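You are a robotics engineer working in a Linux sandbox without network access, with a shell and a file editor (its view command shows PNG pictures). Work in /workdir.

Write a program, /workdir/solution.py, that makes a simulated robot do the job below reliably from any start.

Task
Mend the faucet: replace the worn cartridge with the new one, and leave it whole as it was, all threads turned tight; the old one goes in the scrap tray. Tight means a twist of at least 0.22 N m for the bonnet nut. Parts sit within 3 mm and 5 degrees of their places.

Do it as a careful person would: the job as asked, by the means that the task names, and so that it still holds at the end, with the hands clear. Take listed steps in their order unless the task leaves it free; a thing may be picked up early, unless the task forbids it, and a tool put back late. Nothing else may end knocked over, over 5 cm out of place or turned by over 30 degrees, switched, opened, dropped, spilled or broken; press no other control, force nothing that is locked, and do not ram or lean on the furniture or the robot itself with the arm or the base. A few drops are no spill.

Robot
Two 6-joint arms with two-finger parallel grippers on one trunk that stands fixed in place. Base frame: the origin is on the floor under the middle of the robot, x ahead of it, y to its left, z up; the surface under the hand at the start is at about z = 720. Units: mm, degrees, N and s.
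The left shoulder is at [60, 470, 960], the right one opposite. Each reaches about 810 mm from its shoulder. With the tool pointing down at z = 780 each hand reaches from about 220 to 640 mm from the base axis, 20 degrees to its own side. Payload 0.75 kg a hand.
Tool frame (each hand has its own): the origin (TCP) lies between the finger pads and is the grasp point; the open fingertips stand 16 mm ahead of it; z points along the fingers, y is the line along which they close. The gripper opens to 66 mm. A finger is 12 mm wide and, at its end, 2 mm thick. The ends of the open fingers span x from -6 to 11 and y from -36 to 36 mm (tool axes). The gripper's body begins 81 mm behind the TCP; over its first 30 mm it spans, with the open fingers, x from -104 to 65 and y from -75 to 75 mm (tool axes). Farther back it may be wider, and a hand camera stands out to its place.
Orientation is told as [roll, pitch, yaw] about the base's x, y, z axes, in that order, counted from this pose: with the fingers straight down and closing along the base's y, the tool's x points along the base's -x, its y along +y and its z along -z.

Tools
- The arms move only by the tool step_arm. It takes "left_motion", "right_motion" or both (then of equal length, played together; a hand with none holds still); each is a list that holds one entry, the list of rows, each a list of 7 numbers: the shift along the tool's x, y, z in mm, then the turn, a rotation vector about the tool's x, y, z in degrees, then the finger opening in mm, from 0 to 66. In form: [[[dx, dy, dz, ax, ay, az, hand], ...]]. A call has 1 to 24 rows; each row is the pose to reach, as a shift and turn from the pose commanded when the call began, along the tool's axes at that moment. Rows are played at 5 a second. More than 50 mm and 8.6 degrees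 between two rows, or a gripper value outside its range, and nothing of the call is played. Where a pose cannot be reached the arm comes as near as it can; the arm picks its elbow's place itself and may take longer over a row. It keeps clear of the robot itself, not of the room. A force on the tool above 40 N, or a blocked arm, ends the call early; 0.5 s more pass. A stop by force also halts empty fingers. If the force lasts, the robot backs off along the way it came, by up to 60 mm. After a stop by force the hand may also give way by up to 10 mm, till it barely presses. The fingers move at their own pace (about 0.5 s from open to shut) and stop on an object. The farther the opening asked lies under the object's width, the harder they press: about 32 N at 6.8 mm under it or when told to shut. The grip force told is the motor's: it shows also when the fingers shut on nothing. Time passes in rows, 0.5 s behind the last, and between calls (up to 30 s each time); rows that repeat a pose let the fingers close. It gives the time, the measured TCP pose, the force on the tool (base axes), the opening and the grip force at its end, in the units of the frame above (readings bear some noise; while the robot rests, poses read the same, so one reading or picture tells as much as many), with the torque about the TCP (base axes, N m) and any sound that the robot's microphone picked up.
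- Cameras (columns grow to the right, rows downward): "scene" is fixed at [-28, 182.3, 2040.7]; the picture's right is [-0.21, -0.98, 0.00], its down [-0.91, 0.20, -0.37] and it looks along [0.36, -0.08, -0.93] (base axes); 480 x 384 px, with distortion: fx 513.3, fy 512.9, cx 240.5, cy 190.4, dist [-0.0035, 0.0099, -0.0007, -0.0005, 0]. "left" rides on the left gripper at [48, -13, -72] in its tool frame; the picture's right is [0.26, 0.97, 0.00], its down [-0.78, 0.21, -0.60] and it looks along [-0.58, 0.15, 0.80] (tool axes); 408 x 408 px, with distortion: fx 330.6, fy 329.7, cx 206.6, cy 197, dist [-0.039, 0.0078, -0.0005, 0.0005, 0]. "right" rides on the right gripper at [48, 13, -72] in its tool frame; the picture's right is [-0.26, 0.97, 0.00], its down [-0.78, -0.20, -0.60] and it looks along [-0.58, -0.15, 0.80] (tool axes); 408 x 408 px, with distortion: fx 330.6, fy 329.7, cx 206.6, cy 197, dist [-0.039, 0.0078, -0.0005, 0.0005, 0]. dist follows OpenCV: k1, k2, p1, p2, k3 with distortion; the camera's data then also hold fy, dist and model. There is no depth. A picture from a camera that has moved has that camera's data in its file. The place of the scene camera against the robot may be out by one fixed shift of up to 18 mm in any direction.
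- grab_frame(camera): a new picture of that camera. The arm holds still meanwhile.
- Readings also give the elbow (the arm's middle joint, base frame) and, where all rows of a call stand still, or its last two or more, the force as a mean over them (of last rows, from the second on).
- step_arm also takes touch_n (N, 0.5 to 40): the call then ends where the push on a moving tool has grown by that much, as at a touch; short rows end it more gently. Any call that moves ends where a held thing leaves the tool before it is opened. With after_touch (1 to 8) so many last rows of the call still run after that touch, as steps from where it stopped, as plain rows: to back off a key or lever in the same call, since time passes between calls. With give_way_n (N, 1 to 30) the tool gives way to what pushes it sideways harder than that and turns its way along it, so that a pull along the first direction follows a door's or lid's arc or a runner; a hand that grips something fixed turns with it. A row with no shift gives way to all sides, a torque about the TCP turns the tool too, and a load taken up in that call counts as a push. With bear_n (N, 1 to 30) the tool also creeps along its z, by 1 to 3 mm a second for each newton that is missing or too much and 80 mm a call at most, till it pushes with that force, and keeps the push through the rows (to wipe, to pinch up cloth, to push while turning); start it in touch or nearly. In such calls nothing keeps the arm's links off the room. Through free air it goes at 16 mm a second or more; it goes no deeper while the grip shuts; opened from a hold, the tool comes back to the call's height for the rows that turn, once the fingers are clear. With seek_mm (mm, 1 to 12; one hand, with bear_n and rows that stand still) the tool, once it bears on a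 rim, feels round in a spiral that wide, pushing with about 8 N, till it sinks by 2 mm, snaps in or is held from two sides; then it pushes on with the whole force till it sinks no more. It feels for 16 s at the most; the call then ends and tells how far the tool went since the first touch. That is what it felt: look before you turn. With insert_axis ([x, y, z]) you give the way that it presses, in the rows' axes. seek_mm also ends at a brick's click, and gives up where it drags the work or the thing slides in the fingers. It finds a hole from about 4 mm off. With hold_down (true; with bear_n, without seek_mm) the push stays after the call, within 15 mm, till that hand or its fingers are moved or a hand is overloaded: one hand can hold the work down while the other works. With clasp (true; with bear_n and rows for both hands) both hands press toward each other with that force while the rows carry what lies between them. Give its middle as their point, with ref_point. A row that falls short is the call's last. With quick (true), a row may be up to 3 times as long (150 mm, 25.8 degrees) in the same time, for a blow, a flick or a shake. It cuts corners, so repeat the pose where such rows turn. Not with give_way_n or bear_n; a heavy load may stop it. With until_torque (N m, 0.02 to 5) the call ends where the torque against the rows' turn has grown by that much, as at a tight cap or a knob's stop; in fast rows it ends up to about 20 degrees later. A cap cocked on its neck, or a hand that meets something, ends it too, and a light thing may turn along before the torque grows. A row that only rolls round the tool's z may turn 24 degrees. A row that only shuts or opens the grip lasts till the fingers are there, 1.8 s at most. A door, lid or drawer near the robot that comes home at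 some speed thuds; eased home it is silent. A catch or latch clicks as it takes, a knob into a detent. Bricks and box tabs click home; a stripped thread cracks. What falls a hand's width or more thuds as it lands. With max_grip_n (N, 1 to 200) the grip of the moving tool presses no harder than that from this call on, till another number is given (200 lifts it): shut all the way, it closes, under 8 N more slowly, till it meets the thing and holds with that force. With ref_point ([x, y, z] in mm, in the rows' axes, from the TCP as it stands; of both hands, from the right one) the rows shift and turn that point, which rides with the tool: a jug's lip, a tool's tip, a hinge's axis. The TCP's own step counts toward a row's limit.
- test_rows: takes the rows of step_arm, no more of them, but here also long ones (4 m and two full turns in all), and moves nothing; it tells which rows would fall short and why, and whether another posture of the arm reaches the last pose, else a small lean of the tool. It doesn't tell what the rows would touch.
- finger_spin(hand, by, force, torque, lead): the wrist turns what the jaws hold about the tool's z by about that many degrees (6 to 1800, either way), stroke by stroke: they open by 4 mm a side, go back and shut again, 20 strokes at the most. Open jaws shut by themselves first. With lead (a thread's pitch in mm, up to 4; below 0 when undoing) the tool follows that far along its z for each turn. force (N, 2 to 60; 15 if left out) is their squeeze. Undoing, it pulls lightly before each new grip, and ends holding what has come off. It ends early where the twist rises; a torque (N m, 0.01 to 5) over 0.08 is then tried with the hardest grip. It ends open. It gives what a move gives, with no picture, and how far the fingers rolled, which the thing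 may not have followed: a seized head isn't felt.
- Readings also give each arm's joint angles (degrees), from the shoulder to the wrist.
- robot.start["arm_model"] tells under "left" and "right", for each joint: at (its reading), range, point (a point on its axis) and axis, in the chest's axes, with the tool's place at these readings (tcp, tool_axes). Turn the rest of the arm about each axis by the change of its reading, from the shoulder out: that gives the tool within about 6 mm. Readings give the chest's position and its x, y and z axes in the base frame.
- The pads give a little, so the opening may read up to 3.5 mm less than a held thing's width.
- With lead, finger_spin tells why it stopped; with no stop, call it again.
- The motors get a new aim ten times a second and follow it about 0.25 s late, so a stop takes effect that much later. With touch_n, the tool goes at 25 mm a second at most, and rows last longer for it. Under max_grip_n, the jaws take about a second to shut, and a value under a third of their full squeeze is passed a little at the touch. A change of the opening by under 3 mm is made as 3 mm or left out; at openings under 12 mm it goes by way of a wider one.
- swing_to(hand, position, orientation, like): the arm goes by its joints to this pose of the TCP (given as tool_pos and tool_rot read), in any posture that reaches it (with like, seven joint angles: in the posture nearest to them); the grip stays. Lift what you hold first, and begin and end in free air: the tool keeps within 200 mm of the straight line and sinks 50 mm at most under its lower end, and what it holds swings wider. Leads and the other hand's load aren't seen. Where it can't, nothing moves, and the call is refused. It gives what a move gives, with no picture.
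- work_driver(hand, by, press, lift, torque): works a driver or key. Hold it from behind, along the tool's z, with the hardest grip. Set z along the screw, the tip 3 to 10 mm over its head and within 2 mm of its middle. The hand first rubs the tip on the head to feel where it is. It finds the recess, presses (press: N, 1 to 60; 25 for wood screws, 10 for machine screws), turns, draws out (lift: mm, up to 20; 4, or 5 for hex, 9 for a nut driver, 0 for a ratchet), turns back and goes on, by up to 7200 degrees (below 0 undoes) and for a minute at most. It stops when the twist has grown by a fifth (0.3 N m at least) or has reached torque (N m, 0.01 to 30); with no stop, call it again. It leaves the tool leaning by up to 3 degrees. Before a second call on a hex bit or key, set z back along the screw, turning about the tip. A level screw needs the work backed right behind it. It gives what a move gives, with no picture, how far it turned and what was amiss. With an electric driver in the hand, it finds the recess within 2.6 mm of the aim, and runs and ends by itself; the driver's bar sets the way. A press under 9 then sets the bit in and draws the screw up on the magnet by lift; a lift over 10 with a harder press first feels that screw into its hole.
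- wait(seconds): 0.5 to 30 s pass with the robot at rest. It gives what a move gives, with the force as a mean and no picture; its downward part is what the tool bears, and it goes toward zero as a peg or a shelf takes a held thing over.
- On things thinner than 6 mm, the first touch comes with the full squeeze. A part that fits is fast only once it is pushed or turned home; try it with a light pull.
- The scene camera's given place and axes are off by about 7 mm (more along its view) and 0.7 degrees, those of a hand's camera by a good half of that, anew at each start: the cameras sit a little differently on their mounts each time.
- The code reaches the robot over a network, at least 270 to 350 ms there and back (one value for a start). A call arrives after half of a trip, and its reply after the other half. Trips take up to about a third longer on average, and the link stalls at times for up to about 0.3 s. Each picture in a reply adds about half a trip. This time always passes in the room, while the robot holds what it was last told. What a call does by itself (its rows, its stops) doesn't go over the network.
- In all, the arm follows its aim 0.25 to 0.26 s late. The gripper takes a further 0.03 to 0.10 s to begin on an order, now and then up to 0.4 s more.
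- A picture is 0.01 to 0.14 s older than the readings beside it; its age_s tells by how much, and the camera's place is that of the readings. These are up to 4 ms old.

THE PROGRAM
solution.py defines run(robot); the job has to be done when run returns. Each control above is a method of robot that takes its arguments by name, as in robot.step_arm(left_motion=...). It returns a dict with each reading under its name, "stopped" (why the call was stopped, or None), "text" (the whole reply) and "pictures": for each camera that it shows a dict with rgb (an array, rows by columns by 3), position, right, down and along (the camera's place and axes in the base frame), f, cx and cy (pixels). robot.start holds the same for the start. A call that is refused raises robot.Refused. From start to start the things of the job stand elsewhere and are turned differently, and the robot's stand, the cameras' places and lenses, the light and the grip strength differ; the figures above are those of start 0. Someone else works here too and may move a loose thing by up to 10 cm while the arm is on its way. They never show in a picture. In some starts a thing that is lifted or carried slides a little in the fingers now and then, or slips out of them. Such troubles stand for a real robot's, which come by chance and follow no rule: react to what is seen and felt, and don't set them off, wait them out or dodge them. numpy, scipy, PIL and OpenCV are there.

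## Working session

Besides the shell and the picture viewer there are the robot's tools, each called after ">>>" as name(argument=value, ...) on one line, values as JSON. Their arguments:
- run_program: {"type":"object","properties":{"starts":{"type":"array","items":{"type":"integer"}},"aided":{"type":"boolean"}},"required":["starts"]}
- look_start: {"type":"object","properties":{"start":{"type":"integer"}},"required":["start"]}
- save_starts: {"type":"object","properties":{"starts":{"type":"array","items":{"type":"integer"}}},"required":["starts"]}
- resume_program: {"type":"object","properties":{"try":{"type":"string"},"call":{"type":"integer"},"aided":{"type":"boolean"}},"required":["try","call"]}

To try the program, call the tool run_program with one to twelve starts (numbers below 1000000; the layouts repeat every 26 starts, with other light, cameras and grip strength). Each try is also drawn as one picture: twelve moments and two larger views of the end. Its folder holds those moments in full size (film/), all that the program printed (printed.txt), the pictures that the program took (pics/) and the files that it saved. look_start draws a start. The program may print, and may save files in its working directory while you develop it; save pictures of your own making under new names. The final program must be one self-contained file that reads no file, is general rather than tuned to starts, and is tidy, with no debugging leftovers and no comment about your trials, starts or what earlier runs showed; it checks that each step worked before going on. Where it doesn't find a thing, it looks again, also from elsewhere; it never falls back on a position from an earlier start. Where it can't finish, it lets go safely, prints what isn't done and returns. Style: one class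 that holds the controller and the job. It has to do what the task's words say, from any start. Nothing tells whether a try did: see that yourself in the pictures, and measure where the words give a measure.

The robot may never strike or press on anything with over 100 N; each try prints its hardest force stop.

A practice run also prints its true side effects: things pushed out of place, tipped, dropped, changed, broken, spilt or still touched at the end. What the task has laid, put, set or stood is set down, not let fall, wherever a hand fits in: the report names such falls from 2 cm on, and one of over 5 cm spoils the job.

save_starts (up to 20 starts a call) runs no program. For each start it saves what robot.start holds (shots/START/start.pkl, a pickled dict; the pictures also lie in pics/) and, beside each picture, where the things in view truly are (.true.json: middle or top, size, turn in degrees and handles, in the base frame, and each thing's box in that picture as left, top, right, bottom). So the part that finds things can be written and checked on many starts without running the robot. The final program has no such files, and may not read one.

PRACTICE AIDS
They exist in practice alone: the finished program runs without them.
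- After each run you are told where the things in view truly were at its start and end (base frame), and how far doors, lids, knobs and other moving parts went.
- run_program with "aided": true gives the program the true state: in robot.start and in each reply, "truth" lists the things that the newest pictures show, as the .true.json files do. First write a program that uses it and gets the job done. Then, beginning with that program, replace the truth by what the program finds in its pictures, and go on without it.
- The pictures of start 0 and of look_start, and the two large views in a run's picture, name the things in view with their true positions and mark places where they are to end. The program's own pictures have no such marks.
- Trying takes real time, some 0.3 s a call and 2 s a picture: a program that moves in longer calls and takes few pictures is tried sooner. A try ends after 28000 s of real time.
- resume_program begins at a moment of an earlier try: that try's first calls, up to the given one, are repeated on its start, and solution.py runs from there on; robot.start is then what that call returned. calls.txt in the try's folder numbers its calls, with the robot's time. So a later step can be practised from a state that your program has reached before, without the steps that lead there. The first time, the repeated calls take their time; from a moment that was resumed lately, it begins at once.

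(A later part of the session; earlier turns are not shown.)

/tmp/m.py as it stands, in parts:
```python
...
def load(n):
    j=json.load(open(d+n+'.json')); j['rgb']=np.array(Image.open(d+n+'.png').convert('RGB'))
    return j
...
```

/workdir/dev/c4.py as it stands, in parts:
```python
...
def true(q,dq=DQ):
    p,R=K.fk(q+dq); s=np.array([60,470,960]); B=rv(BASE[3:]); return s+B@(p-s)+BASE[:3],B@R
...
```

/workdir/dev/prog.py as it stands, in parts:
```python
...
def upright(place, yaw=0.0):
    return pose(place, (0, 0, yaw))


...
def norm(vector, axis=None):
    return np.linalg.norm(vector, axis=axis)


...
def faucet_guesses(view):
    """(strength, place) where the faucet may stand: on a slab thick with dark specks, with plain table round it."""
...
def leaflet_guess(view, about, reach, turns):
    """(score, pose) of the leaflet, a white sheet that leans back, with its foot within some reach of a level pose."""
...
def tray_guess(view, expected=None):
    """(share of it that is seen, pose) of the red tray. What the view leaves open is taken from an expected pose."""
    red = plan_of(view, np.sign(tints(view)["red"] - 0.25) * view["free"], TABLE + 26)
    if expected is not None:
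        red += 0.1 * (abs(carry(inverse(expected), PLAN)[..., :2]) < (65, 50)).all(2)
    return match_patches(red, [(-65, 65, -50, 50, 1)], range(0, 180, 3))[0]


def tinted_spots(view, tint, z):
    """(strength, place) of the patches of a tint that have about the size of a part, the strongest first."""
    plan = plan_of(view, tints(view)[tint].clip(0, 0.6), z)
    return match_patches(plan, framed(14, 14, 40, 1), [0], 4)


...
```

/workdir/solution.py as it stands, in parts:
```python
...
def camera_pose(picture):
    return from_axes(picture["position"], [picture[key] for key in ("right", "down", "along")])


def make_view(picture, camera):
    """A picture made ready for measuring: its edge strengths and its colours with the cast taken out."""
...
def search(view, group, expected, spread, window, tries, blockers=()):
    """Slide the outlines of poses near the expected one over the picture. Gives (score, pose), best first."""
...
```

View /tmp/m90.png

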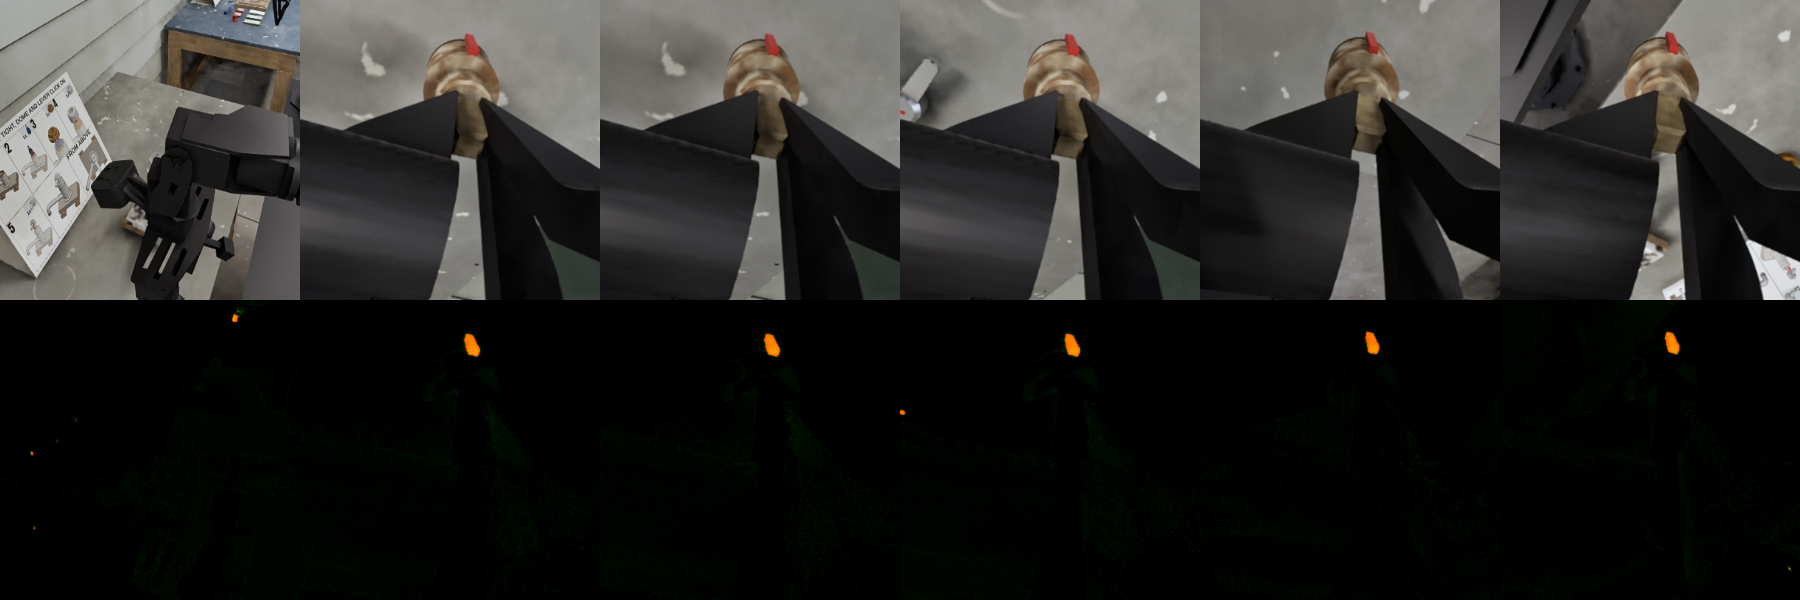

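```bash
cd /workdir; cat > /tmp/c.py <<'E'
import glob,json,re,numpy as np
seen={}
for f in glob.glob('runs/*/pics/000_scene.json')+glob.glob('shots/*/pics/000_scene.json'):
    s=int(re.search(r'(?:start|shots/)(\d+)/',f).group(1)); j=json.load(open(f)); seen[s]=(np.round(j['position']),np.round(j['along'],2),round(j['f']))
print(len(seen))
P=np.array([v[0] for v in seen.values()])
for s in sorted(seen,key=lambda s:seen[s][0][2]):
    p=seen[s][0]
    if p[2]<1850 or abs(p[1])>350: print(s,*seen[s])
print(np.percentile(P,[0,10,50,90,100],axis=0))
E
python /tmp/c.py; sed -n 760,1010p solution.py
```

```text
102
41 [ 989. -401. 1329.] [-0.63  0.58 -0.51] 429
54 [ 343.  732. 1354.] [ 0.19 -0.82 -0.54] 513
88 [ 740. -540. 1413.] [-0.35  0.69 -0.63] 402
50 [ 315. -588. 1442.] [ 0.18  0.76 -0.63] 489
90 [ 170.  745. 1451.] [ 0.35 -0.73 -0.59] 513
6 [ 669. -574. 1469.] [-0.33  0.67 -0.67] 429
42 [ 773. -330. 1550.] [-0.38  0.45 -0.81] 411
94 [ 521. -270. 1652.] [-0.05  0.31 -0.95] 406
44 [ 107.  -38. 1677.] [ 0.33  0.11 -0.94] 506
68 [ 362. -188. 1678.] [ 0.11  0.21 -0.97] 464
62 [ 639. -211. 1684.] [-0.21  0.31 -0.93] 392
35 [  72.   56. 1686.] [ 0.36 -0.04 -0.93] 450
16 [ 984. -623. 1688.] [-0.45  0.57 -0.69] 513
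10 [ 628. -199. 1690.] [-0.18  0.27 -0.95] 420
18 [ 151.   90. 1691.] [ 0.31 -0.04 -0.95] 503
43 [  39.  -57. 1696.] [ 0.33  0.06 -0.94] 438
83 [ 255.   46. 1698.] [ 0.19 -0.24 -0.95] 451
34 [ 319. -338. 1699.] [ 0.12  0.34 -0.93] 504
8 [ 124.   40. 1702.] [ 0.32 -0.21 -0.92] 496
109 [ 211. -283. 1702.] [ 0.2   0.17 -0.97] 374
69 [ 134. -203. 1704.] [ 0.24  0.21 -0.95] 401
20 [ 355. -208. 1709.] [ 0.05  0.27 -0.96] 462
80 [ 236.  -51. 1711.] [ 0.26  0.15 -0.95] 447
86 [ 186. -210. 1711.] [ 0.19  0.11 -0.98] 399
96 [ 210.  -15. 1715.] [ 0.21  0.07 -0.97] 489
23 [ 607. -248. 1716.] [-0.1   0.31 -0.95] 478
2 [ 244.  -29. 1716.] [ 0.26  0.12 -0.96] 454
63 [ 125. -117. 1719.] [ 0.3   0.1  -0.95] 420
93 [ 538. -159. 1720.] [-0.03  0.24 -0.97] 398
76 [ 173.   16. 1720.] [ 0.22  0.13 -0.97] 477
98 [ 345. -152. 1721.] [ 0.08  0.21 -0.97] 461
24 [ 211.  -86. 1721.] [ 0.22  0.14 -0.97] 513
70 [ 236.  -12. 1722.] [ 0.19  0.03 -0.98] 489
73 [ 187.  -94. 1723.] [ 0.26  0.15 -0.95] 387
9 [ 184.   -8. 1723.] [ 0.21  0.   -0.98] 412
46 [ 306. -105. 1724.] [ 0.11  0.12 -0.99] 436
33 [  84.  -49. 1724.] [ 0.36  0.04 -0.93] 513
85 [ 101.   63. 1727.] [ 0.32 -0.05 -0.94] 513
5 [ 283. -172. 1728.] [ 0.14  0.03 -0.99] 421
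31 [ 287. -124. 1728.] [ 0.14 -0.05 -0.99] 417
57 [ 284. -115. 1728.] [ 0.14 -0.06 -0.99] 420
36 [ 472. -122. 1729.] [ 0.03  0.16 -0.99] 363
15 [ 451. -134. 1730.] [ 0.1   0.18 -0.98] 386
61 [ 214. -122. 1730.] [ 0.19  0.14 -0.97] 388
78 [ 299. -233. 1730.] [ 0.06  0.3  -0.95] 492
7 [ 124.   39. 1738.] [ 0.31 -0.03 -0.95] 513
39 [ 294.  -44. 1739.] [ 0.18  0.09 -0.98] 394
11 [ 179.  -62. 1740.] [ 0.23  0.07 -0.97] 408
64 [  87.  110. 1743.] [ 0.31 -0.01 -0.95] 454
95 [ 188.   10. 1743.] [ 0.18 -0.01 -0.98] 448
67 [ 447.  -78. 1743.] [ 0.1   0.11 -0.99] 364
32 [ 356. -271. 1752.] [ 0.07  0.27 -0.96] 432
25 [ 381.    5. 1753.] [ 0.1   0.03 -0.99] 400
27 [ 303.  -97. 1754.] [ 0.13  0.16 -0.98] 396
47 [ 223.   77. 1756.] [ 0.2  -0.01 -0.98] 408
26 [ 219.  -12. 1761.] [ 0.17  0.11 -0.98] 495
1 [ 285.   22. 1762.] [ 0.14  0.09 -0.99] 451
19 [ 305. -228. 1762.] [ 0.06  0.33 -0.94] 414
97 [ 408. -224. 1764.] [-0.08  0.32 -0.94] 457
79 [ 304.   -3. 1765.] [ 0.14  0.05 -0.99] 451
49 [ 475.  -85. 1766.] [ 0.04  0.11 -0.99] 369
89 [ 274.  -28. 1766.] [ 0.12  0.05 -0.99] 396
84 [ 303. -222. 1767.] [ 0.08  0.28 -0.96] 369
3 [  89.  165. 1768.] [ 0.37 -0.1  -0.92] 456
74 [ 178.    5. 1769.] [ 0.23 -0.04 -0.97] 424
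37 [ 381. -139. 1769.] [-0.    0.14 -0.99] 469
4 [ 199. -160. 1770.] [ 0.2   0.07 -0.98] 452
56 [ 234. -190. 1772.] [ 0.16  0.1  -0.98] 454
12 [ 264.  255. 1773.] [ 0.17 -0.14 -0.98] 503
30 [ 233. -158. 1777.] [ 0.17  0.07 -0.98] 462
38 [ 260.   67. 1788.] [ 0.15  0.04 -0.99] 413
45 [ 230.   21. 1799.] [ 0.13  0.13 -0.98] 330
71 [ 288.  -55. 1800.] [ 0.09  0.11 -0.99] 387
40 [ 225.  129. 1807.] [ 0.22  0.01 -0.97] 401
66 [ 292.  176. 1817.] [ 0.15 -0.04 -0.99] 477
14 [ 280.  137. 1819.] [ 0.19  0.01 -0.98] 370
55 [ 254.    6. 1822.] [ 0.12  0.06 -0.99] 425
81 [ 285.  -47. 1823.] [ 0.08  0.1  -0.99] 392
29 [ 310.  -57. 1825.] [ 0.05  0.1  -0.99] 356
28 [ 114.  674. 1852.] [ 0.32 -0.52 -0.79] 513
53 [ 343. -421. 2030.] [ 0.05  0.38 -0.92] 513
92 [ 154.  382. 2110.] [ 0.26 -0.22 -0.94] 513
[[ -95.  -623.  1329. ]
 [  73.2 -275.9 1684.2]
 [ 236.   -85.5 1747.5]
 [ 474.7  111.8 2059.9]
 [ 989.   745.  2110. ]]
    fit = refine(view, group, anchor, anchor, np.array([2, 2, 2, 0.5, 0.5, 0.5]))
    if fit["support"] > 0.3:
        points, along = seen_edges(view, group, fit["pose"], ())
        strokes = project(view, carry(fit["pose"], np.stack([points - 2 * along, points + 2 * along], 1)))
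        cv2.polylines(view["free"], list(np.int32(np.round(strokes))), False, 0, 3)


def mask_fingers(view, tool, width):
    for front, tip, back in project(view, carry(tool, finger_shape(width)["lines"])).reshape(2, 3, 2, 2):
        mask(view, [*(a + 700 * (b - a) / norm(b - a) for a, b in (front, back)), front[0], *tip, back[0]])


# ---------------------------------------------------------------- arms

def read_tool(reply, hand):
    turn = Rotation.from_euler("xyz", reply[hand + "_tool_rot"], degrees=True).as_rotvec(degrees=True)
    return pose(reply[hand + "_tool_pos"], turn) @ FINGERS_DOWN


def make_arm(start, hand):
    """An arm's build and state.

    q: its joints as read. aim: the pose its motors aim at. trim: how far the joints have lately
    fallen short. error: how its true build differs from the told one. hold: the held part's pose in the tool frame.
    gripped: the width at which the jaws took it. push, twist: the upright force and torque as last read.
    """
    model, chest = start["arm_model"][hand], from_axes(start["chest position"], start["chest axes"])
    axes = np.array(model["axis"])[JOINTS] @ chest[:3, :3].T
    points, zero = carry(chest, model["point"])[JOINTS], np.array(model["at"])[JOINTS]
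    tool = read_tool(start, hand)
    return SimpleNamespace(
        hand=hand, axes=axes / norm(axes, 1)[:, None], points=points, shoulder=points[1], zero=zero,
        limits=np.array(model["range"])[JOINTS].T, home=chest @ from_axes(model["tcp"], model["tool_axes"]),
        mount=inverse(tool) @ camera_pose(start["pictures"][hand]), error=np.zeros(18), sightings=[],
        q=zero, aim=tool, anchored=False, trim=np.zeros(6), opening=OPEN, width=OPEN,
        held=None, hold=None, gripped=0.0, push=0.0, twist=0.0)


def chain(arm, q):
    """The tool's pose as the motors tell it, its Jacobian (for degrees), and a point on each joint's axis."""
    frame, axes, points = np.eye(4), [], []
    for axis, point, angle in zip(arm.axes, arm.points, q - arm.zero):
        axes.append(frame[:3, :3] @ axis)
        points.append(frame[:3, :3] @ point + frame[:3, 3])
        turn = pose(turn=axis * angle)
        turn[:3, 3] = point - turn[:3, :3] @ point
        frame = frame @ turn
    tool = frame @ arm.home
    return tool, np.vstack([np.radians(np.cross(axes, tool[:3, 3] - points).T), np.transpose(axes)]), points


def joint_step(arm, q, target, weights, damping):
    """The change of the joints that takes the told pose toward a target, each joint held back by its damping."""
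    tool, jacobian, _ = chain(arm, q)
    scale = np.asarray(weights, float)[:, None]
    slopes = np.vstack([jacobian * scale, np.eye(6) * damping])
    return np.linalg.lstsq(slopes, np.r_[gap_to(tool, target) * weights, np.zeros(6)])[0]


def fused(arm, q, tool):
    """The joints that fit both their own readings and the reading of the tool's pose."""
    return q + joint_step(arm, q, tool, (4, 4, 4, 20, 20, 20), 28)


def solve(arm, target, q):
    """The joints near q at which the motors tell this pose."""
    for _ in range(30):
        step = joint_step(arm, q, target, np.ones(6), 0.01)
        q = q + step * min(1, 20 / (abs(step).max() + 1e-9))
        if abs(step).max() < 0.01:
            break
    return q


def foot(arm, error):
    return pose(arm.shoulder + error[6:9], error[9:12]) @ pose(-arm.shoulder)


def true_tool(arm, q=None, error=None):
    q, error = arm.q if q is None else q, arm.error if error is None else error
    return foot(arm, error) @ chain(arm, q + error[:6])[0]


def stretch(arm, tool):
    return norm(carry(tool, (0, 0, -WRIST)) - carry(foot(arm, arm.error), arm.shoulder))


def joints_for(arm, tool, near=None, spare=7):
    """The joints that truly bring the tool to this pose, elbow up, or None where it is out of reach.

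    Unless they go on from joints near by, they keep some degrees to spare at the ends of their range.
    """
    if not 190 < stretch(arm, tool) < REACH + (0 if near is None else 6):
        return None
    target, fresh = inverse(foot(arm, arm.error)) @ tool, near is None
    if fresh:
        near = np.array([0.0, 25, 70, 0, 85, 0])
        a, b = (carry(p, (0, 0, -WRIST)) - arm.shoulder for p in (chain(arm, near)[0], target))
        near[0] = arm.axes[0, 2] * np.degrees(np.arctan2(a[0] * b[1] - a[1] * b[0], a[:2] @ b[:2]))
        last, jacobian, _ = chain(arm, near)
        near[5] = yaw_of(inverse(last) @ target) * np.sign(jacobian[3:, 5] @ last[:3, 2])
    q = solve(arm, target, near) - arm.error[:6]
    if fresh:
        q[5] = wrapped(q[5])
    room = np.minimum(q - arm.limits[0], arm.limits[1] - q)
    fine = room.min() > (spare if fresh else 0) and q[4] > 12 and norm(between(true_tool(arm, q), tool)) < 0.1
    return q if fine else None


def slack(arm, q, sense):
    """How far the aim must lie from the joints to move each one down (-1) or up (1), or to hold it still (0)."""
    out = norm((carry(chain(arm, q)[0], (0, 0, -WRIST)) - arm.shoulder)[:2]) / 500
    sag = np.array([0, -1.55 * out, -0.33, 0, 0, 0])
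    friction = np.array([0.18, 0.45 + 0.75 * out, 0.42, 0.17, 0.22, 0.2])
    return sag + sense * friction + arm.trim


def leading(arm, q, force):
    """The aim that takes the joints to q against a force from below, and whether the motors allow all of that lead."""
    tool, jacobian, _ = chain(arm, arm.q)
    for share in np.linspace(1, 0, 30):
        aim = q - np.degrees(jacobian[2]) * share * force / 1000 / STIFFNESS
        aim += slack(arm, q, np.clip((aim - arm.q) / 0.15, -1, 1))
        lead = between(tool, chain(arm, aim)[0])
        if norm(lead[:3]) < 80 and norm(lead[3:]) < 9.3:
            break
    return aim, share == 1


def eased(count):
    return (1 - np.cos(np.pi * np.arange(1, count + 1) / count)) / 2


def hand_points(hand, width):
    """Points on the fingers, the gripper's body, the camera and the wrist, in the tool frame."""
    fingers = [(x, side * y, z) for side in (-1, 1) for z in (16, 5, -10, -25, -40, -60)
               for x in (-2 - 0.36 * (16 - z), 3, 8 + 0.2 * (16 - z))
               for y in (width / 2, width / 2 + 2 + 0.44 * (16 - z))]
    body = [(x, y, z) for x in np.linspace(-104, 65, 10) for y in np.linspace(-75, 75, 9) for z in (-81, -111)]
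    camera = [(48 + x, (-13 if hand == "left" else 13) + y, z)
              for x in (-15, 5, 25) for y in (-22, 0, 22) for z in (-60, -85)]
    wrist = [(x, y, z) for x in (-50, 0, 50) for y in (-50, 0, 50) for z in (-140, -170, -200)]
    return np.array(fingers + body + camera + wrist, float)


def hand_sweep(hand, tool, width):
    """Points on a hand at a pose, both open and shut to a width."""
    return carry(tool, np.vstack([hand_points(hand, OPEN), hand_points(hand, width)[:72]]))


def over_floor(hand, tool, width, floor):
    """Whether the fingers keep above a height, and the rest of the hand well above it."""
    points = hand_points(hand, width)
    return (carry(tool, points)[:, 2] - 12 * (points[:, 2] < -50)).min() >= floor


def arm_points(arm, q, extra):
    """Points on an arm from its elbow to the extra ones, which are given in the tool frame."""
    tool, elbow = true_tool(arm, q), chain(arm, q)[2][2]
    forearm = elbow + np.linspace(0, 1, 8)[:, None] * (carry(tool, (0, 0, -WRIST)) - elbow)
    return np.vstack([carry(tool, extra), forearm - 40 * UP])


def tipped(arm, tool, pivot, angle):
    """The tool's pose swung about a point, its wrist toward the arm's shoulder."""
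    outward = np.r_[(pivot - arm.shoulder)[:2], 0]
    return pose(pivot, np.cross(outward / norm(outward), UP) * angle) @ pose(-pivot) @ tool


def lifted_joints(arm, q, height):
    """The joints with the tool raised to a height, and drawn in as far as the arm's length demands."""
    tool = true_tool(arm, q)
    if tool[2, 3] >= height:
        return q
    tool[2, 3] = height
    while stretch(arm, tool) > REACH - 5:
        inward = (arm.shoulder - carry(tool, (0, 0, -WRIST)))[:2]
        tool[:2, 3] += 6 * inward / norm(inward)
    return joints_for(arm, tool, q)


def backed_joints(arm, q, way):
    """The joints with a leaning tool drawn back on the level, out from under what it has reached under."""
    tool = true_tool(arm, q)
    return joints_for(arm, pose(-way * tool[:3, 2] * (1, 1, 0)) @ tool, q) if way else q


def paced(arm, start, end, pace=1.0):
    """A smooth path from one set of joint angles to another, in rows that the robot takes."""
    step = between(chain(arm, start)[0], chain(arm, end)[0])
    length = max(norm(step[:3]) / 28, norm(step[3:]) / 5.2, abs(end - start).max() / 5.2) / pace
    stops = np.linspace(start, end, int(length / 17) + 2)
    count = max(2, int(length / (len(stops) - 1)) + 1)
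    return [[a + (b - a) * t for t in eased(count)] for a, b in zip(stops, stops[1:])]


def sighting(view, fit, q):
    """What a calibration needs of a fit: the joints (None for the fingers), the pose as seen, and its weight."""
    cov = 4 * fit["cov"] + np.diag(np.square([0.3, 0.3, 0.3, 0.1, 0.1, 0.1]))
    return q, inverse(view["camera"]) @ fit["pose"], inverse(np.linalg.cholesky(cov))


class FaucetRepair:
    """Drives the two arms, keeps track of where the things are, and does the job."""

    def __init__(self, robot):
        self.robot = robot
        self.arms = [make_arm(robot.start, hand) for hand in HANDS]
        self.main = self.arms[0]
        self.places = dict(table=pose(TABLE * UP), trunk=ALONE)
        self.fitted = ["worn", "nut", "dome", "lever"]
        self.lost = {}
        self.first_scene = None
        self.snaps = 0
        self.variant = 0

    # ------------------------------------------------------------ motors

    def read(self, arm, reply):
        arm.q = fused(arm, np.array(reply[arm.hand + "_joint angles"], float)[JOINTS], read_tool(reply, arm.hand))
        arm.width = reply[arm.hand + "_width"]
        arm.push, arm.twist = reply[arm.hand + "_ft_force"][2], reply[arm.hand + "_moment"][2]

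    def send(self, arm, rows, **options):
        """Play rows of steps from the present aim. Tells whether they ran to their end."""
        motion = [[[*map(float, row), float(arm.opening)] for row in rows]]
        reply = self.robot.step_arm(**{arm.hand + "_motion": motion}, **options)
        self.read(arm, reply)
        self.snaps += "heard: snap" in reply["text"]
        whole = not reply["stopped"] and "out of reach" not in reply["text"]
        arm.aim = nudged(arm.aim, rows[-1]) if whole else read_tool(reply, arm.hand)
        arm.anchored &= whole
        if arm.held and arm.width < 0.45 * arm.gripped:
            self.lose(arm)
        return whole

    def lose(self, arm):
        name, arm.held = arm.held, None
        if name not in self.fitted:
            self.mislay(name, true_tool(arm))
        raise RuntimeError("the %s has slipped out of the fingers" % NAMES[name])

    def mislay(self, name, last):
        """Note that a part has to be searched for, and where it was last."""
        self.lost[name] = last[:3, 3]
        self.places.pop(name, None)
        if name in self.fitted:
            self.fitted.remove(name)

    def aim_at(self, arm, path):
        """Give the motors these joint angles to aim at, one a row, with more rows where a step is too long."""
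```

```bash
cd /workdir; sed -n 700,760p solution.py; echo ......; sed -n 1010,1200p solution.py
```

```text
    return [[raised(seat, height) for height in np.linspace(0, PARTS[name]["entry"] + 12, 5)]] + leaning


def likeliest(view, name, families, blockers):
    """The poses that fit best when slid over the picture, two of each family at the most."""
    guesses, spread = [], np.array([0, 0, 2, 4, 4, 4 if name == "lever" else 15])
    for family in families:
        window = min(90, int(45 * view["focus"][0] / norm((family[0] - view["camera"])[:3, 3])))
        found = [best for place in family
                 for best in search(view, [(SHAPES[name], ALONE)], place, spread, window, 10, blockers)[:1]]
        found = sorted(found, key=lambda item: -item[0])[:6]
        guesses += [item for item in found if not sunk_in(name, item[1], blockers, 9)][:2]
    return [place for _, place in sorted(guesses, key=lambda item: -item[0])[:12]]


def borne_out(views, name, guess, levels, blockers):
    """(score, pose): how well all the views agree on a part near a guess, resting on one of the levels, if any."""
    spread, fits = np.array([4, 4, 4, 6, 6, 4 if name == "lever" else 20]), []
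    for view in views:
        fits.append(locate(view, [(SHAPES[name], ALONE)], fits[0]["pose"] if fits else guess, spread, 10, 24, blockers))
    place, foot = fits[0]["pose"], body_of(name, fits[0]["pose"])[:, 2].min()
    doubt = min((abs(foot - level) for level in levels), default=0)
    doubt += norm(middle_of(name, place) - middle_of(name, fits[-1]["pose"]))
    score = np.mean([min(fit["support"], 1.4 * fit["least"]) * min(1, 0.5 + fit["shown"]) for fit in fits])
    score -= 0.01 * max(0, doubt - 6)
    score -= 0.08 * (place[2, :3] @ attitude(name, place) < 0.97)
    return score * plausible(views, name, place, blockers), place


def headroom(name):
    """How far above its seat a part is clear of the faucet and its stem."""
    return PARTS[name]["entry"] + 12.5 if name in CARTRIDGES else max(30, 182 - PARTS[name]["seat"])


def grasps(name, up, exact, variant):
    """(pose of the tool in a part's frame, width) with one of its directions up; variant 0 has the best first.

    Exact work takes only those from straight above.
    """
    tilts = (0,) if exact else (0, 10, -10, 18, -18, 26, -26, 34, -34, 40, -40, 48, -48)
    shifts = [(0, 0)]
    if name in CARTRIDGES and not exact:
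        shifts += [(9, 0), (9, 7), (9, -7)] if up == UPRIGHT else [(6.5, lean) for lean in (20, -20, 38, -38)]
    return [(pose(point) @ tipping(UP, up) @ upright((lift - 10) * UP, turn) @ pose(turn=(lean, 0, 0))
             @ pose(turn=(0, tilt, 0)) @ pose(10 * UP, (180, 0, 0)), width)
            for (lift, lean), tilt, (point, width, turns) in itertools.product(shifts, tilts, PARTS[name]["grips"][up])
            for turn in np.roll(turns, -variant * (len(turns) // 4))]


def mask(view, pixels):
    """Leave what lies between these pixels out of what is measured in a view."""
    if len(pixels):
        covered = cv2.fillConvexPoly(np.zeros(view["free"].shape, np.uint8), cv2.convexHull(np.int32(pixels)), 1)
        view["free"] *= 1 - cv2.dilate(covered, np.ones((7, 7)))


def mask_edges(view, solids):
    """Leave the edges of things that are known to be there out of what is measured in a view."""
    anchor = solids[0][1]
    group = [(shape, inverse(anchor) @ place) for shape, place in solids]
    fit = refine(view, group, anchor, anchor, np.array([2, 2, 2, 0.5, 0.5, 0.5]))
......
        """Give the motors these joint angles to aim at, one a row, with more rows where a step is too long."""
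        aims = [arm.aim]
        for q in path:
            last = aims[-1]
            step = between(last, chain(arm, q)[0])
            count = int(max(norm(step[:3]) / 48, norm(step[3:]) / 8.4)) + 1
            aims += [nudged(last, step * k / count) for k in range(1, count + 1)]
        return all(self.send(arm, [between(arm.aim, aim) for aim in aims[k:k + 24]]) for k in range(1, len(aims), 24))

    def anchor(self, arm):
        """Make sure of what the motors aim at, which is unknown at first and after a stop."""
        if not arm.anchored:
            arm.trim = np.zeros(6)
            q = arm.q + slack(arm, arm.q, 0)
            aim = chain(arm, q)[0]
            turn = Rotation.from_matrix((aim @ FINGERS_DOWN)[:3, :3]).as_euler("xyz", degrees=True)
            reply = self.robot.swing_to(hand=arm.hand, position=aim[:3, 3].tolist(), orientation=turn.tolist(),
                                        like=np.insert(q, 2, 0).tolist())
            self.read(arm, reply)
            arm.aim, arm.anchored = aim, True

    def relax(self, arm):
        """Take all push or pull off the tool. The robot may have eased it off unasked, so the aim is set anew."""
        arm.anchored = False
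        self.anchor(arm)

    def follow(self, arm, path):
        """Move the joints along a path, leading each by its slack, and tell whether they come to rest at its end."""
        self.anchor(arm)
        sense, aims = np.zeros(6), []
        for before, q in zip([arm.q] + path, path):
            sense = np.clip(sense + (q - before) / 0.04, -1, 1)
            aims.append(q + slack(arm, q, sense))
        self.aim_at(arm, aims + aims[-1:] * 2 + [path[-1] + slack(arm, path[-1], 0)])
        gap = gap_to(true_tool(arm), true_tool(arm, path[-1]))
        arm.anchored &= norm(gap[:3]) < 20 and norm(gap[3:]) < 3.5
        return arm.anchored

    def settle(self, arm, tool, within):
        """Nudge the joints in free air till the tool is about that near to a pose, by the wrist if that will do."""
        weights = np.array([1, 1, 0.5, 1, 1, 1]) / within
        for _ in range(6):
            if abs(gap_to(true_tool(arm), tool) * weights).max() < 1:
                return
            for still in ([0, 1, 2], [1, 2], [2], []):
                damping = np.where(np.isin(range(6), still), 1e3, 0.1)
                target = chain(arm, arm.q)[0] @ inverse(true_tool(arm)) @ tool
                goal = arm.q + joint_step(arm, arm.q, target, weights * (2, 2, 1, 1, 1, 1), damping)
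                if abs(gap_to(true_tool(arm, goal), tool) * weights).max() < 0.7:
                    break
            moved = abs(goal - arm.q) > 0.04
            self.follow(arm, [goal])
            arm.trim += 0.5 * moved * np.clip(goal - arm.q, -0.5, 0.5)

    def glide(self, arm, tool):
        """Move the tool along a straight line to a pose."""
        start = true_tool(arm)
        step = between(start, tool)
        path = [arm.q]
        for t in eased(int(max(norm(step[:3]) / 12, norm(step[3:]) / 4)) + 2):
            path.append(joints_for(arm, nudged(start, step * t), path[-1]))
            if path[-1] is None:
                raise RuntimeError("a straight move runs out of reach")
        return self.follow(arm, path[1:])

    def bear(self, arm, tool, most):
        """Work straight down to a pose, pushing harder while something resists. Gives the way that is left."""
        force, stalls, left, snaps = 0.0, 0, true_tool(arm)[2, 3] - tool[2, 3], self.snaps
        for _ in range(60):
            q = joints_for(arm, raised(tool, max(left - 4, 0)), arm.q)
            if q is None or left < 1 or stalls > 1 + most / 12 or self.snaps > snaps:
                break
            aim, full = leading(arm, q, force)
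            if not self.aim_at(arm, [aim] * 2):
                force = most = 0.85 * force
            before, left = left, true_tool(arm)[2, 3] - tool[2, 3]
            if before - left > 0.9:
                stalls = 0
            elif force >= most or not full or arm.push > 33:
                stalls += 1
            else:
                force = min(most, force + 1.5 + force / 5)
        self.relax(arm)
        return left

    def draw(self, arm, height, hauls):
        """Pull straight up by a height, setting the hand upright between hauls. Tells whether it gets there."""
        start = true_tool(arm)
        for _ in range(hauls):
            gap, going = np.zeros(6), True
            while going and gap[2] < height and norm(gap[3:5]) < 2.4:
                going = self.send(arm, [between(arm.aim, raised(arm.aim, way)) for way in (2.5, 5)])
                going &= arm.aim[2, 3] - chain(arm, arm.q)[0][2, 3] < 72
                gap = gap_to(start, true_tool(arm))
            self.relax(arm)
            if gap[2] >= height:
                return True
            self.glide(arm, raised(start, gap[2]))
        return False

    def roll(self, arm, angle, rate, **options):
        """Turn the tool about its own axis, clockwise from above, by so many degrees a row."""
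        count = int(abs(angle) / rate) + 1
        return self.send(arm, [(0, 0, 0, 0, 0, angle * k / count) for k in range(1, count + 1)], **options)

    def set_jaws(self, arm, opening, **options):
        arm.opening = opening
        self.send(arm, [np.zeros(6)] * 2, **options)

    def grip(self, arm, name, tool, width):
        """Shut the jaws on a part, from about the planned pose of the tool, and make sure that they have it."""
        self.set_jaws(arm, 0)
        if not -4.5 < arm.width - width < 2.5:
            raise RuntimeError("the fingers have missed the " + NAMES[name])
        arm.held, arm.hold, arm.gripped = name, inverse(true_tool(arm)) @ self.places[name], arm.width
        arm.hold[1, 3] = (inverse(tool) @ self.places[name])[1, 3]

    def let_go(self, arm):
        if arm.held and arm.held not in self.fitted:
            self.places[arm.held] = settled(arm.held, true_tool(arm) @ arm.hold)
        arm.held = None
        self.set_jaws(arm, OPEN)

    # ------------------------------------------------------------ keeping clear

    def partner(self, arm):
        return self.arms[arm is self.arms[0]]

    def nearest(self, point):
        return min(self.arms, key=lambda arm: norm(point - arm.shoulder))

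    def solids(self, *but):
        """(shape, pose) of the things that stand about."""
        gone = but + tuple(arm.held for arm in self.arms)
        solids = [(SHAPES[name], place) for name, place in self.places.items() if name not in gone]
        if self.lost and not {"faucet", "perch"} & set(but):
            solids.append((PERCH, self.places["faucet"]))
        return solids

    def clear(self, arm, path, margins, load=None, but=(), opening=None):
        """Whether the arm keeps these margins to all things along a path. load: (part, its pose in the tool frame)."""
        load = load or (arm.held and (arm.held, arm.hold))
        extra = hand_points(arm.hand, opening or arm.width)
        if load:
            extra = np.vstack([extra, body_of(*load)[::3]])
        points = np.array([arm_points(arm, q, extra) for q in path])
        skin = -np.reshape(margins, (-1, 1))
        return not any(inside(shape, carry(inverse(place), points), skin - shape.get("berth", 0)).any()
                       for shape, place in self.solids(*but))

    def in_leaflet(self, points, depth):
        """Whether any of these points is that deep in the leaflet's stand."""
        leaflet = self.places.get("leaflet")
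        return leaflet is not None and inside(SHAPES["leaflet"], carry(inverse(leaflet), points), depth).any()

    def past_leaflet(self, arm, tool, height, load):
        """The least height, from this one on, that takes the hand from a pose out of the leaning leaflet's berth."""
        points = carry(tool, np.vstack([hand_points(arm.hand, OPEN), *([body_of(*load)] if load else [])]))
        while height < 150 and self.in_leaflet(points + height * UP, -22):
            height += 10
        return height

    def route(self, arm, goal):
        """The lowest way for the joints to the goal that clears all things, as its corners.

        Its margin grows with the distance from its ends, which may be as close to things as they are.
        """
        near = norm(gap_to(true_tool(arm), true_tool(arm, goal))[:2]) < 40
        heights = [0] * int(near) + [TABLE + height for height in (*range(130, 270, 14), 290, 330, 370, 410)]
        leeways = [next((margin for margin in range(0, -60, -3) if self.clear(arm, [q], margin)), -60)
                   for q in (arm.q, goal)]
        cautions = [(margin, 0, []) for margin in (22, 12, 4)] + [(8, ease, ["perch"]) for ease in (0, 4, 10, 20)]
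        for (margin, ease, but), back, height in itertools.product(cautions, ((0, 0), (110, 0), (0, 110)), heights):
            first, last = (backed_joints(arm, q, way) for q, way in zip((arm.q, goal), back))
            if first is None or last is None:
                continue
            corners = [arm.q, first, lifted_joints(arm, first, height), lifted_joints(arm, last, height), last, goal]
            if any(q is None for q in corners):
                continue
            path = [q for a, b in zip(corners, corners[1:]) for leg in paced(arm, a, b, 0.5) for q in leg]
            spots = np.array([true_tool(arm, q)[:3, 3] for q in path])
            gaps = [spots - end for end in (spots[0], spots[-1])]
            margins = np.min([leeway + np.minimum(0.4 * abs(gap[:, 2]), 6) + 0.3 * norm(gap[:, :2], 1)
                              for leeway, gap in zip(leeways, gaps)], 0)
            sagging = spots[:, 2].min() < min(spots[0, 2], spots[-1, 2]) - 8
            if not sagging and self.clear(arm, path, np.minimum(margins - ease, margin), but=but):
                return corners
        raise RuntimeError("there is no clear way for the %s arm" % arm.hand)

    def travel(self, arm, goal):
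        """Take the arm to these joint angles, over whatever stands in the way, with an idle other one drawn back."""
```

```bash
cd /workdir; ls shots | sort -n | tr '\n' ' '; echo; python - <<'E'
import json
print(json.load(open('/workdir/shots/2/pics/000_scene.true.json')))
E
cat > dev/sc1.py <<'E'
import sys,glob,json,re,os,pickle,numpy as np,cv2
from PIL import Image
from multiprocessing import Pool
sys.path.insert(0,'/workdir')
import solution as S
cv2.setNumThreads(1)
def load(f):
    j=json.load(open(f+'.json')); j['rgb']=np.array(Image.open(f+'.png').convert('RGB')); return S.make_view(j,S.camera_pose(j))
T={}
for f in glob.glob('/workdir/shots/*/pics/000_*.true.json'):
    s=int(re.search(r'shots/(\d+)/',f).group(1))%26
    j=json.load(open(f)); j=j if isinstance(j,list) else j.get('things',j)
    for t in j: T.setdefault(s,{})[t['name']]=t
if __name__=='__main__': print(T[2].keys(), len(T), [s for s in T if len(T[s])<5])
E
python dev/sc1.py; nproc
```

```text
0 1 2 3 4 5 6 7 8 9 10 11 12 13 14 15 16 17 18 19 20 21 22 23 24 25 26 27 28 29 30 31 32 33 34 35 36 37 38 39 
{'time_s': 0.0, 'things': [{'name': 'new cartridge', 'centre': [474.0, 20.0, 758.0], 'size': [35.0, 38.0, 77.0], 'yaw': 44.0, 'tilt': 0, 'foot_top_z': [720.0, 797.0], 'box': [249, 206, 266, 220]}, {'name': 'trim dome', 'centre': [520.0, 150.0, 856.0], 'size': [57.0, 56.0, 32.0], 'yaw': -90.0, 'tilt': 0, 'foot_top_z': [840.0, 872.0], 'box': [196, 144, 225, 171]}, {'name': 'faucet lever', 'centre': [489.0, 150.0, 892.0], 'size': [44.0, 105.0, 38.0], 'yaw': -90.0, 'tilt': 0, 'foot_top_z': [873.0, 911.0], 'box': [187, 137, 222, 184]}, {'name': 'scrap tray', 'top': [510.0, -140.0, 724.0], 'size': [120.0, 90.0], 'yaw': -90.0}, {'name': 'scrap tray', 'centre': [510.0, -140.0, 734.0], 'size': [130.0, 100.0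, 28.0], 'yaw': -90.0, 'tilt': 0, 'foot_top_z': [720.0, 748.0], 'box': [302, 201, 365, 264]}]}
dict_keys(['new cartridge', 'trim dome', 'faucet lever', 'scrap tray']) 26 [23, 8, 5, 17, 9, 21, 2, 25, 14, 4, 22, 18, 12]
2
```

```bash
cd /workdir; cat > dev/sc2.py <<'E'
from sc1 import *
def truth(s):
    t=T[s%26]; c=lambda n:np.array(t[n].get('centre',t[n].get('top'))) if n in t else None
    return dict(faucet=S.upright((*c('trim dome')[:2],720),t['trim dome']['yaw']-90),tray=c('scrap tray'),new=c('new cartridge'),leaflet=c('faucet leaflet'))
def rate(f,s):
    v=load(f); t=truth(s); d=lambda a,b:-1 if b is None else round(S.norm((a[:3,3]-b)[:2]))
    g=S.faucet_guesses(v); ds=[d(p,t['faucet'][:3,3]) for _,p in g]
    tr=S.tray_guess(v); b=S.tinted_spots(v,'blue',745)
    sc,lf=S.leaflet_guess(v,t['faucet']@S.upright((-205,0,0),180),(120,240),36)
    return dict(f=ds,fs=[round(x,2) for x,_ in g],tray=(round(tr[0],2),d(tr[1],t['tray'])),new=(round(b[0][0],2),d(b[0][1],t['new']),round(b[1][0],2)),leaf=round(sc,2))
def job(a):
    s,d=a; fs=sorted(glob.glob(d+'/pics/*_scene.png'))
    return s,[rate(f[:-4],s) for f in fs[:2]]
if __name__=='__main__':
    R={}
    for d in sorted(glob.glob('/workdir/runs/0[3-5]*_start*')):
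        fs=sorted(glob.glob(d+'/pics/*_scene.png'))
        if len(fs)>1 and fs[0].endswith('000_scene.png') and int(os.path.basename(fs[1])[:3])<12: R[int(d.split('start')[1])]=d
    print(len(R), T[0]['trim dome']['yaw'],T[0]['faucet lever'])
    out=Pool(2).map(job,sorted(R.items())); pickle.dump(out,open('/tmp/sc2.pkl','wb'))
E
cd dev; time python sc2.py; python - <<'E'
import pickle,numpy as np
o=pickle.load(open('/tmp/sc2.pkl','rb'))
for k,nm in ((1,'parked'),(0,'start')):
    print(nm)
    for s,r in o:
        r=r[k]
        if r['f'][0]>45 or r['tray'][0]<0.7 or r['tray'][1]>40 or r['new'][0]<0.2 or r['new'][1]>40 or r['leaf']<0.45:
            if k: print(s,r)
    R=[r[k] for s,r in o]
    print('tray ok',np.percentile([r['tray'][0] for r in R if r['tray'][1]<45],[0,5,50]),'bad',sorted(r['tray'][0] for r in R if r['tray'][1]>=45)[-5:])
    print('new ok',np.percentile([r['new'][0] for r in R if r['new'][1]<45],[0,5,50]),'bad',sorted([r['new'][0] for r in R if r['new'][1]>=45]+[r['new'][2] for r in R])[-8:])
    print('leaf',np.percentile([r['leaf'] for r in R],[0,5,20,50]), 'faucet first',np.mean([r['f'][0]<60 for r in R]),'any',np.mean([min(r['f'])<60 for r in R]))
E
```

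```text
98 -45.0 {'name': 'faucet lever', 'centre': [381.0, 98.0, 892.0], 'size': [44.0, 105.0, 38.0], 'yaw': -45.0, 'tilt': 0, 'foot_top_z': [873.0, 911.0], 'box': [-8, -9, 86, 100]}
parked
17 {'f': [654, 23, 399], 'fs': [1.06, 0.8, 0.42], 'tray': (0.98, 6), 'new': (0.49, 7, 0.09), 'leaf': 0.93}
18 {'f': [57, 528, 467], 'fs': [0.86, 0.5, 0.49], 'tray': (0.99, 8), 'new': (0.41, 8, 0.11), 'leaf': 0.74}
48 {'f': [652, 21, 481], 'fs': [0.95, 0.74, 0.36], 'tray': (0.99, 18), 'new': (0.46, 17, 0.05), 'leaf': 0.84}
82 {'f': [650, 6, 441], 'fs': [0.8, 0.7, 0.43], 'tray': (0.99, 18), 'new': (0.43, 21, 0.07), 'leaf': 0.86}
86 {'f': [653, 28, 379], 'fs': [0.84, 0.74, 0.39], 'tray': (0.99, 25), 'new': (0.41, 24, 0.07), 'leaf': 0.9}
88 {'f': [54, 114, 427], 'fs': [0.62, 0.36, 0.32], 'tray': (1.0, 15), 'new': (0.53, 21, 0.06), 'leaf': 0.83}
90 {'f': [173, 451, 182], 'fs': [0.61, 0.47, 0.39], 'tray': (0.0, 634), 'new': (0.05, 748, 0.05), 'leaf': 0.25}
108 {'f': [626, 15, 487], 'fs': [0.89, 0.81, 0.48], 'tray': (0.99, 6), 'new': (0.47, 10, 0.08), 'leaf': 0.89}
109 {'f': [566, 6, 528], 'fs': [0.86, 0.82, 0.45], 'tray': (0.99, 11), 'new': (0.44, 20, 0.06), 'leaf': 0.92}
tray ok [0.84 0.97 0.99] bad [0.0]
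new ok [0.36  0.388 0.45 ] bad [0.11, 0.11, 0.12, 0.12, 0.12, 0.13, 0.13, 0.15]
leaf [0.25   0.6785 0.764  0.845 ] faucet first 0.9285714285714286 any 0.9897959183673469
start
tray ok [-0.5    0.105  0.97 ] bad [0.0, 0.0, 0.0, 0.0, -0.0]
new ok [0.09   0.3575 0.435 ] bad [0.11, 0.12, 0.12, 0.12, 0.13, 0.13, 0.13, 0.15]
leaf [0.2    0.2485 0.388  0.605 ] faucet first 0.7653061224489796 any 0.9285714285714286
real	0m48.268s
user	1m28.082s
sys	0m1.773s
```

```bash
cd /workdir/dev; cat ed.py; rm -rf src_v5; cp -r ../src src_v5; cp ../solution.py valid_v5.py; python - <<'E'
import pickle
o=dict(pickle.load(open('/tmp/sc2.pkl','rb')))
for s in (90,54,41,88,50,6,42,16,28): print(s,o[s][0])
E
cat hy.py | head -70
```

```text
def sub(f,a,b):
    s=open(f).read(); assert s.count(a)==1,(f,a,s.count(a)); open(f,'w').write(s.replace(a,b))
def cut(f,a,b,new):
    s=open(f).read(); i=s.index(a); j=s.index(b,i) if b else len(s); open(f,'w').write(s[:i]+new+s[j:])
p1,p2,p3,p4,p5=['/workdir/src/p%d.py'%i for i in range(1,6)]
90 {'f': [48, 451, 76], 'fs': [0.74, 0.49, 0.47], 'tray': (0.65, 22), 'new': (0.54, 22, 0.09), 'leaf': 0.64}
54 {'f': [30, 557, 458], 'fs': [0.67, 0.46, 0.45], 'tray': (0.97, 20), 'new': (0.54, 17, 0.06), 'leaf': 0.6}
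41 {'f': [36, 139, 105], 'fs': [0.74, 0.3, 0.27], 'tray': (0.98, 20), 'new': (0.48, 23, 0.07), 'leaf': 0.64}
88 {'f': [54, 81, 427], 'fs': [0.62, 0.38, 0.33], 'tray': (1.0, 15), 'new': (0.52, 21, 0.07), 'leaf': 0.81}
50 {'f': [40, 670, 117], 'fs': [0.62, 0.55, 0.34], 'tray': (1.0, 14), 'new': (0.54, 13, 0.08), 'leaf': 0.78}
6 {'f': [28, 145, 427], 'fs': [0.63, 0.37, 0.27], 'tray': (1.0, 11), 'new': (0.54, 8, 0.08), 'leaf': 0.73}
42 {'f': [23, 441, 484], 'fs': [0.78, 0.47, 0.38], 'tray': (1.0, 15), 'new': (0.54, 18, 0.11), 'leaf': 0.83}
16 {'f': [23, 566, 497], 'fs': [0.63, 0.44, 0.34], 'tray': (1.0, 9), 'new': (0.53, 12, 0.1), 'leaf': 0.86}
28 {'f': [23, 237, 529], 'fs': [0.72, 0.63, 0.61], 'tray': (0.0, 715), 'new': (0.14, 4, 0.08), 'leaf': 0.52}
exec(open('/workdir/dev/hx.py').read())
import os,copy,traceback
def trace(J,r,names,verbose=()):
    def wrap(k):
        f=getattr(J,k)
        def g(*a,**kw):
            n0=r.n; t0=time.process_time(); arm=next((x for x in a if isinstance(x,SimpleNamespace)),None)
            try: o=f(*a,**kw)
            except RuntimeError as e:
                print('%4d-%d %s RAISES %s'%(n0,r.n,k,e)); raise
            s=''
            if k=='bear': s='most %.0f left %.1f'%(a[2],o)+' off %s'%gap_to(a[1],true_tool(arm))
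            if k=='settle': s='off %s'%gap_to(a[1],true_tool(arm))
            if k in('grip',): s='w %.1f hold %s'%(arm.width,between(FINGERS_DOWN,arm.hold))
            if k=='check_hold': s='w %.1f hold %s'%(arm.width,between(FINGERS_DOWN,arm.hold))+cmp(r,arm.held,true_tool(arm)@arm.hold)
            if k=='sight': s='%s %s'%(a[1],o)+cmp(r,a[1],J.places[a[1]])
            if k=='calibrate': s='%s n=%d F %s %.1f'%(arm.error,len(arm.sightings),J.places['faucet'][:2,3],yaw_of(J.places['faucet']))
            if k=='sight_faucet': s='none' if o is None else str(gap_to(raised(J.places['faucet'],RIM),o))
            if k=='roll': s='%.0f %s q6 %.1f twist %.2f'%(a[1],o,arm.q[5],arm.twist)
            if k=='plan': s='%s %s tool %s tilt %.0f -> %s'%(a,o.arm.hand,o.tool[:3,3],tilt_of(o.tool@FINGERS_DOWN),o.goal if isinstance(o.goal,str) else np.array(o.goal))
            if k=='nip_up': s='%s twist %.2f'%(o,arm.twist)
            if k in('sweep',): s=str(o)
            if k=='gauge': s='%s %.1f'%(a[1],o)+cmp(r,a[1],J.places[a[1]])
            if k=='draw': s='%.0f %s'%(a[1],o)
            if k=='identify': s='%s at %s score %.2f'%(a[0],a[1],o[0])+(cmp(r,a[0],o[1],5) if o[1] is not None else '')
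            if k=='seek': s='%s %s %s'%(a[0],o,J.fitted)
            if k=='travel': s=str(true_tool(arm)[:3,3])
            print('%4d-%d t%.0f %s %s %s'%(n0,r.n,r.t,k,arm.hand[0] if arm else '',s))
            return o
        setattr(J,k,g)
    for k in names: wrap(k)
MID=dict(lever=(30.5,0,19),dome=(0,0,16),nut=(0,0,11.2),worn=(1.45,0,38.3),new=(1.45,0,38.3),tray=(0,0,14))
def cmp(r,name,place,age=0):
    t=r.truth.get(name)
    if not t or r.when.get(name)<r.n-age: return ''
    return ' | est-true %s yaw %.0f/%.0f tilt %.0f/%.0f'%(carry(place,MID[name])-t['centre'],yaw_of(place),wrapped(t['yaw']-90),tilt_of(place),t['tilt'])
def save(J,r,tag):
    d={k:v for k,v in J.__dict__.items() if k!='robot' and not callable(v)}
    pickle.dump(d,open('state%d.pkl'%r.n,'wb')); print('=== state',r.n,tag)
def begin(robot):
    if len(robot.start.get('pictures',{}))==3:
        r=Spy(robot); return FaucetRepair(r),r,False
    tr,n=min((l.split() for l in open('/workdir/dev/resume.txt')),key=lambda c:abs(float(open('/workdir/runs/%s/calls.txt'%c[0]).readlines()[int(c[1])-1].split()[1])-robot.start['t']))
    r=Spy(robot,int(n)); J=FaucetRepair.__new__(FaucetRepair); J.__dict__.update(pickle.load(open('/workdir/runs/%s/state%s.pkl'%(tr,n),'rb'))); J.robot=r; J.variant=0
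    return J,r,True
def shot(J,r,name):
    J.look(J.main); t=r.truth.get(name); print('   TRUTH',name,t and (t['centre'],t['yaw'],t['tilt'],t['foot_top_z']),r.when.get(name)==r.n)

def record(J,r):
    J_look=J.look; r.views=[]
    def look(arm,fingers=False):
        v=J_look(arm,fingers); import inspect
        pic={k:x for k,x in r.last['pictures'][arm.hand].items() if k!='rgb'}
        r.views.append(dict(n=r.n,pic=pic,camera=v['camera'],tool=true_tool(arm),width=arm.width,hand=arm.hand,held=arm.held,hold=arm.hold,places=dict(J.places),fitted=list(J.fitted),
            caller=[f.function for f in inspect.stack(0)[1:6] if f.function!='g'],truth={k:t for k,t in r.truth.items() if r.when[k]==r.n}))
        return v
    J.look=look
```

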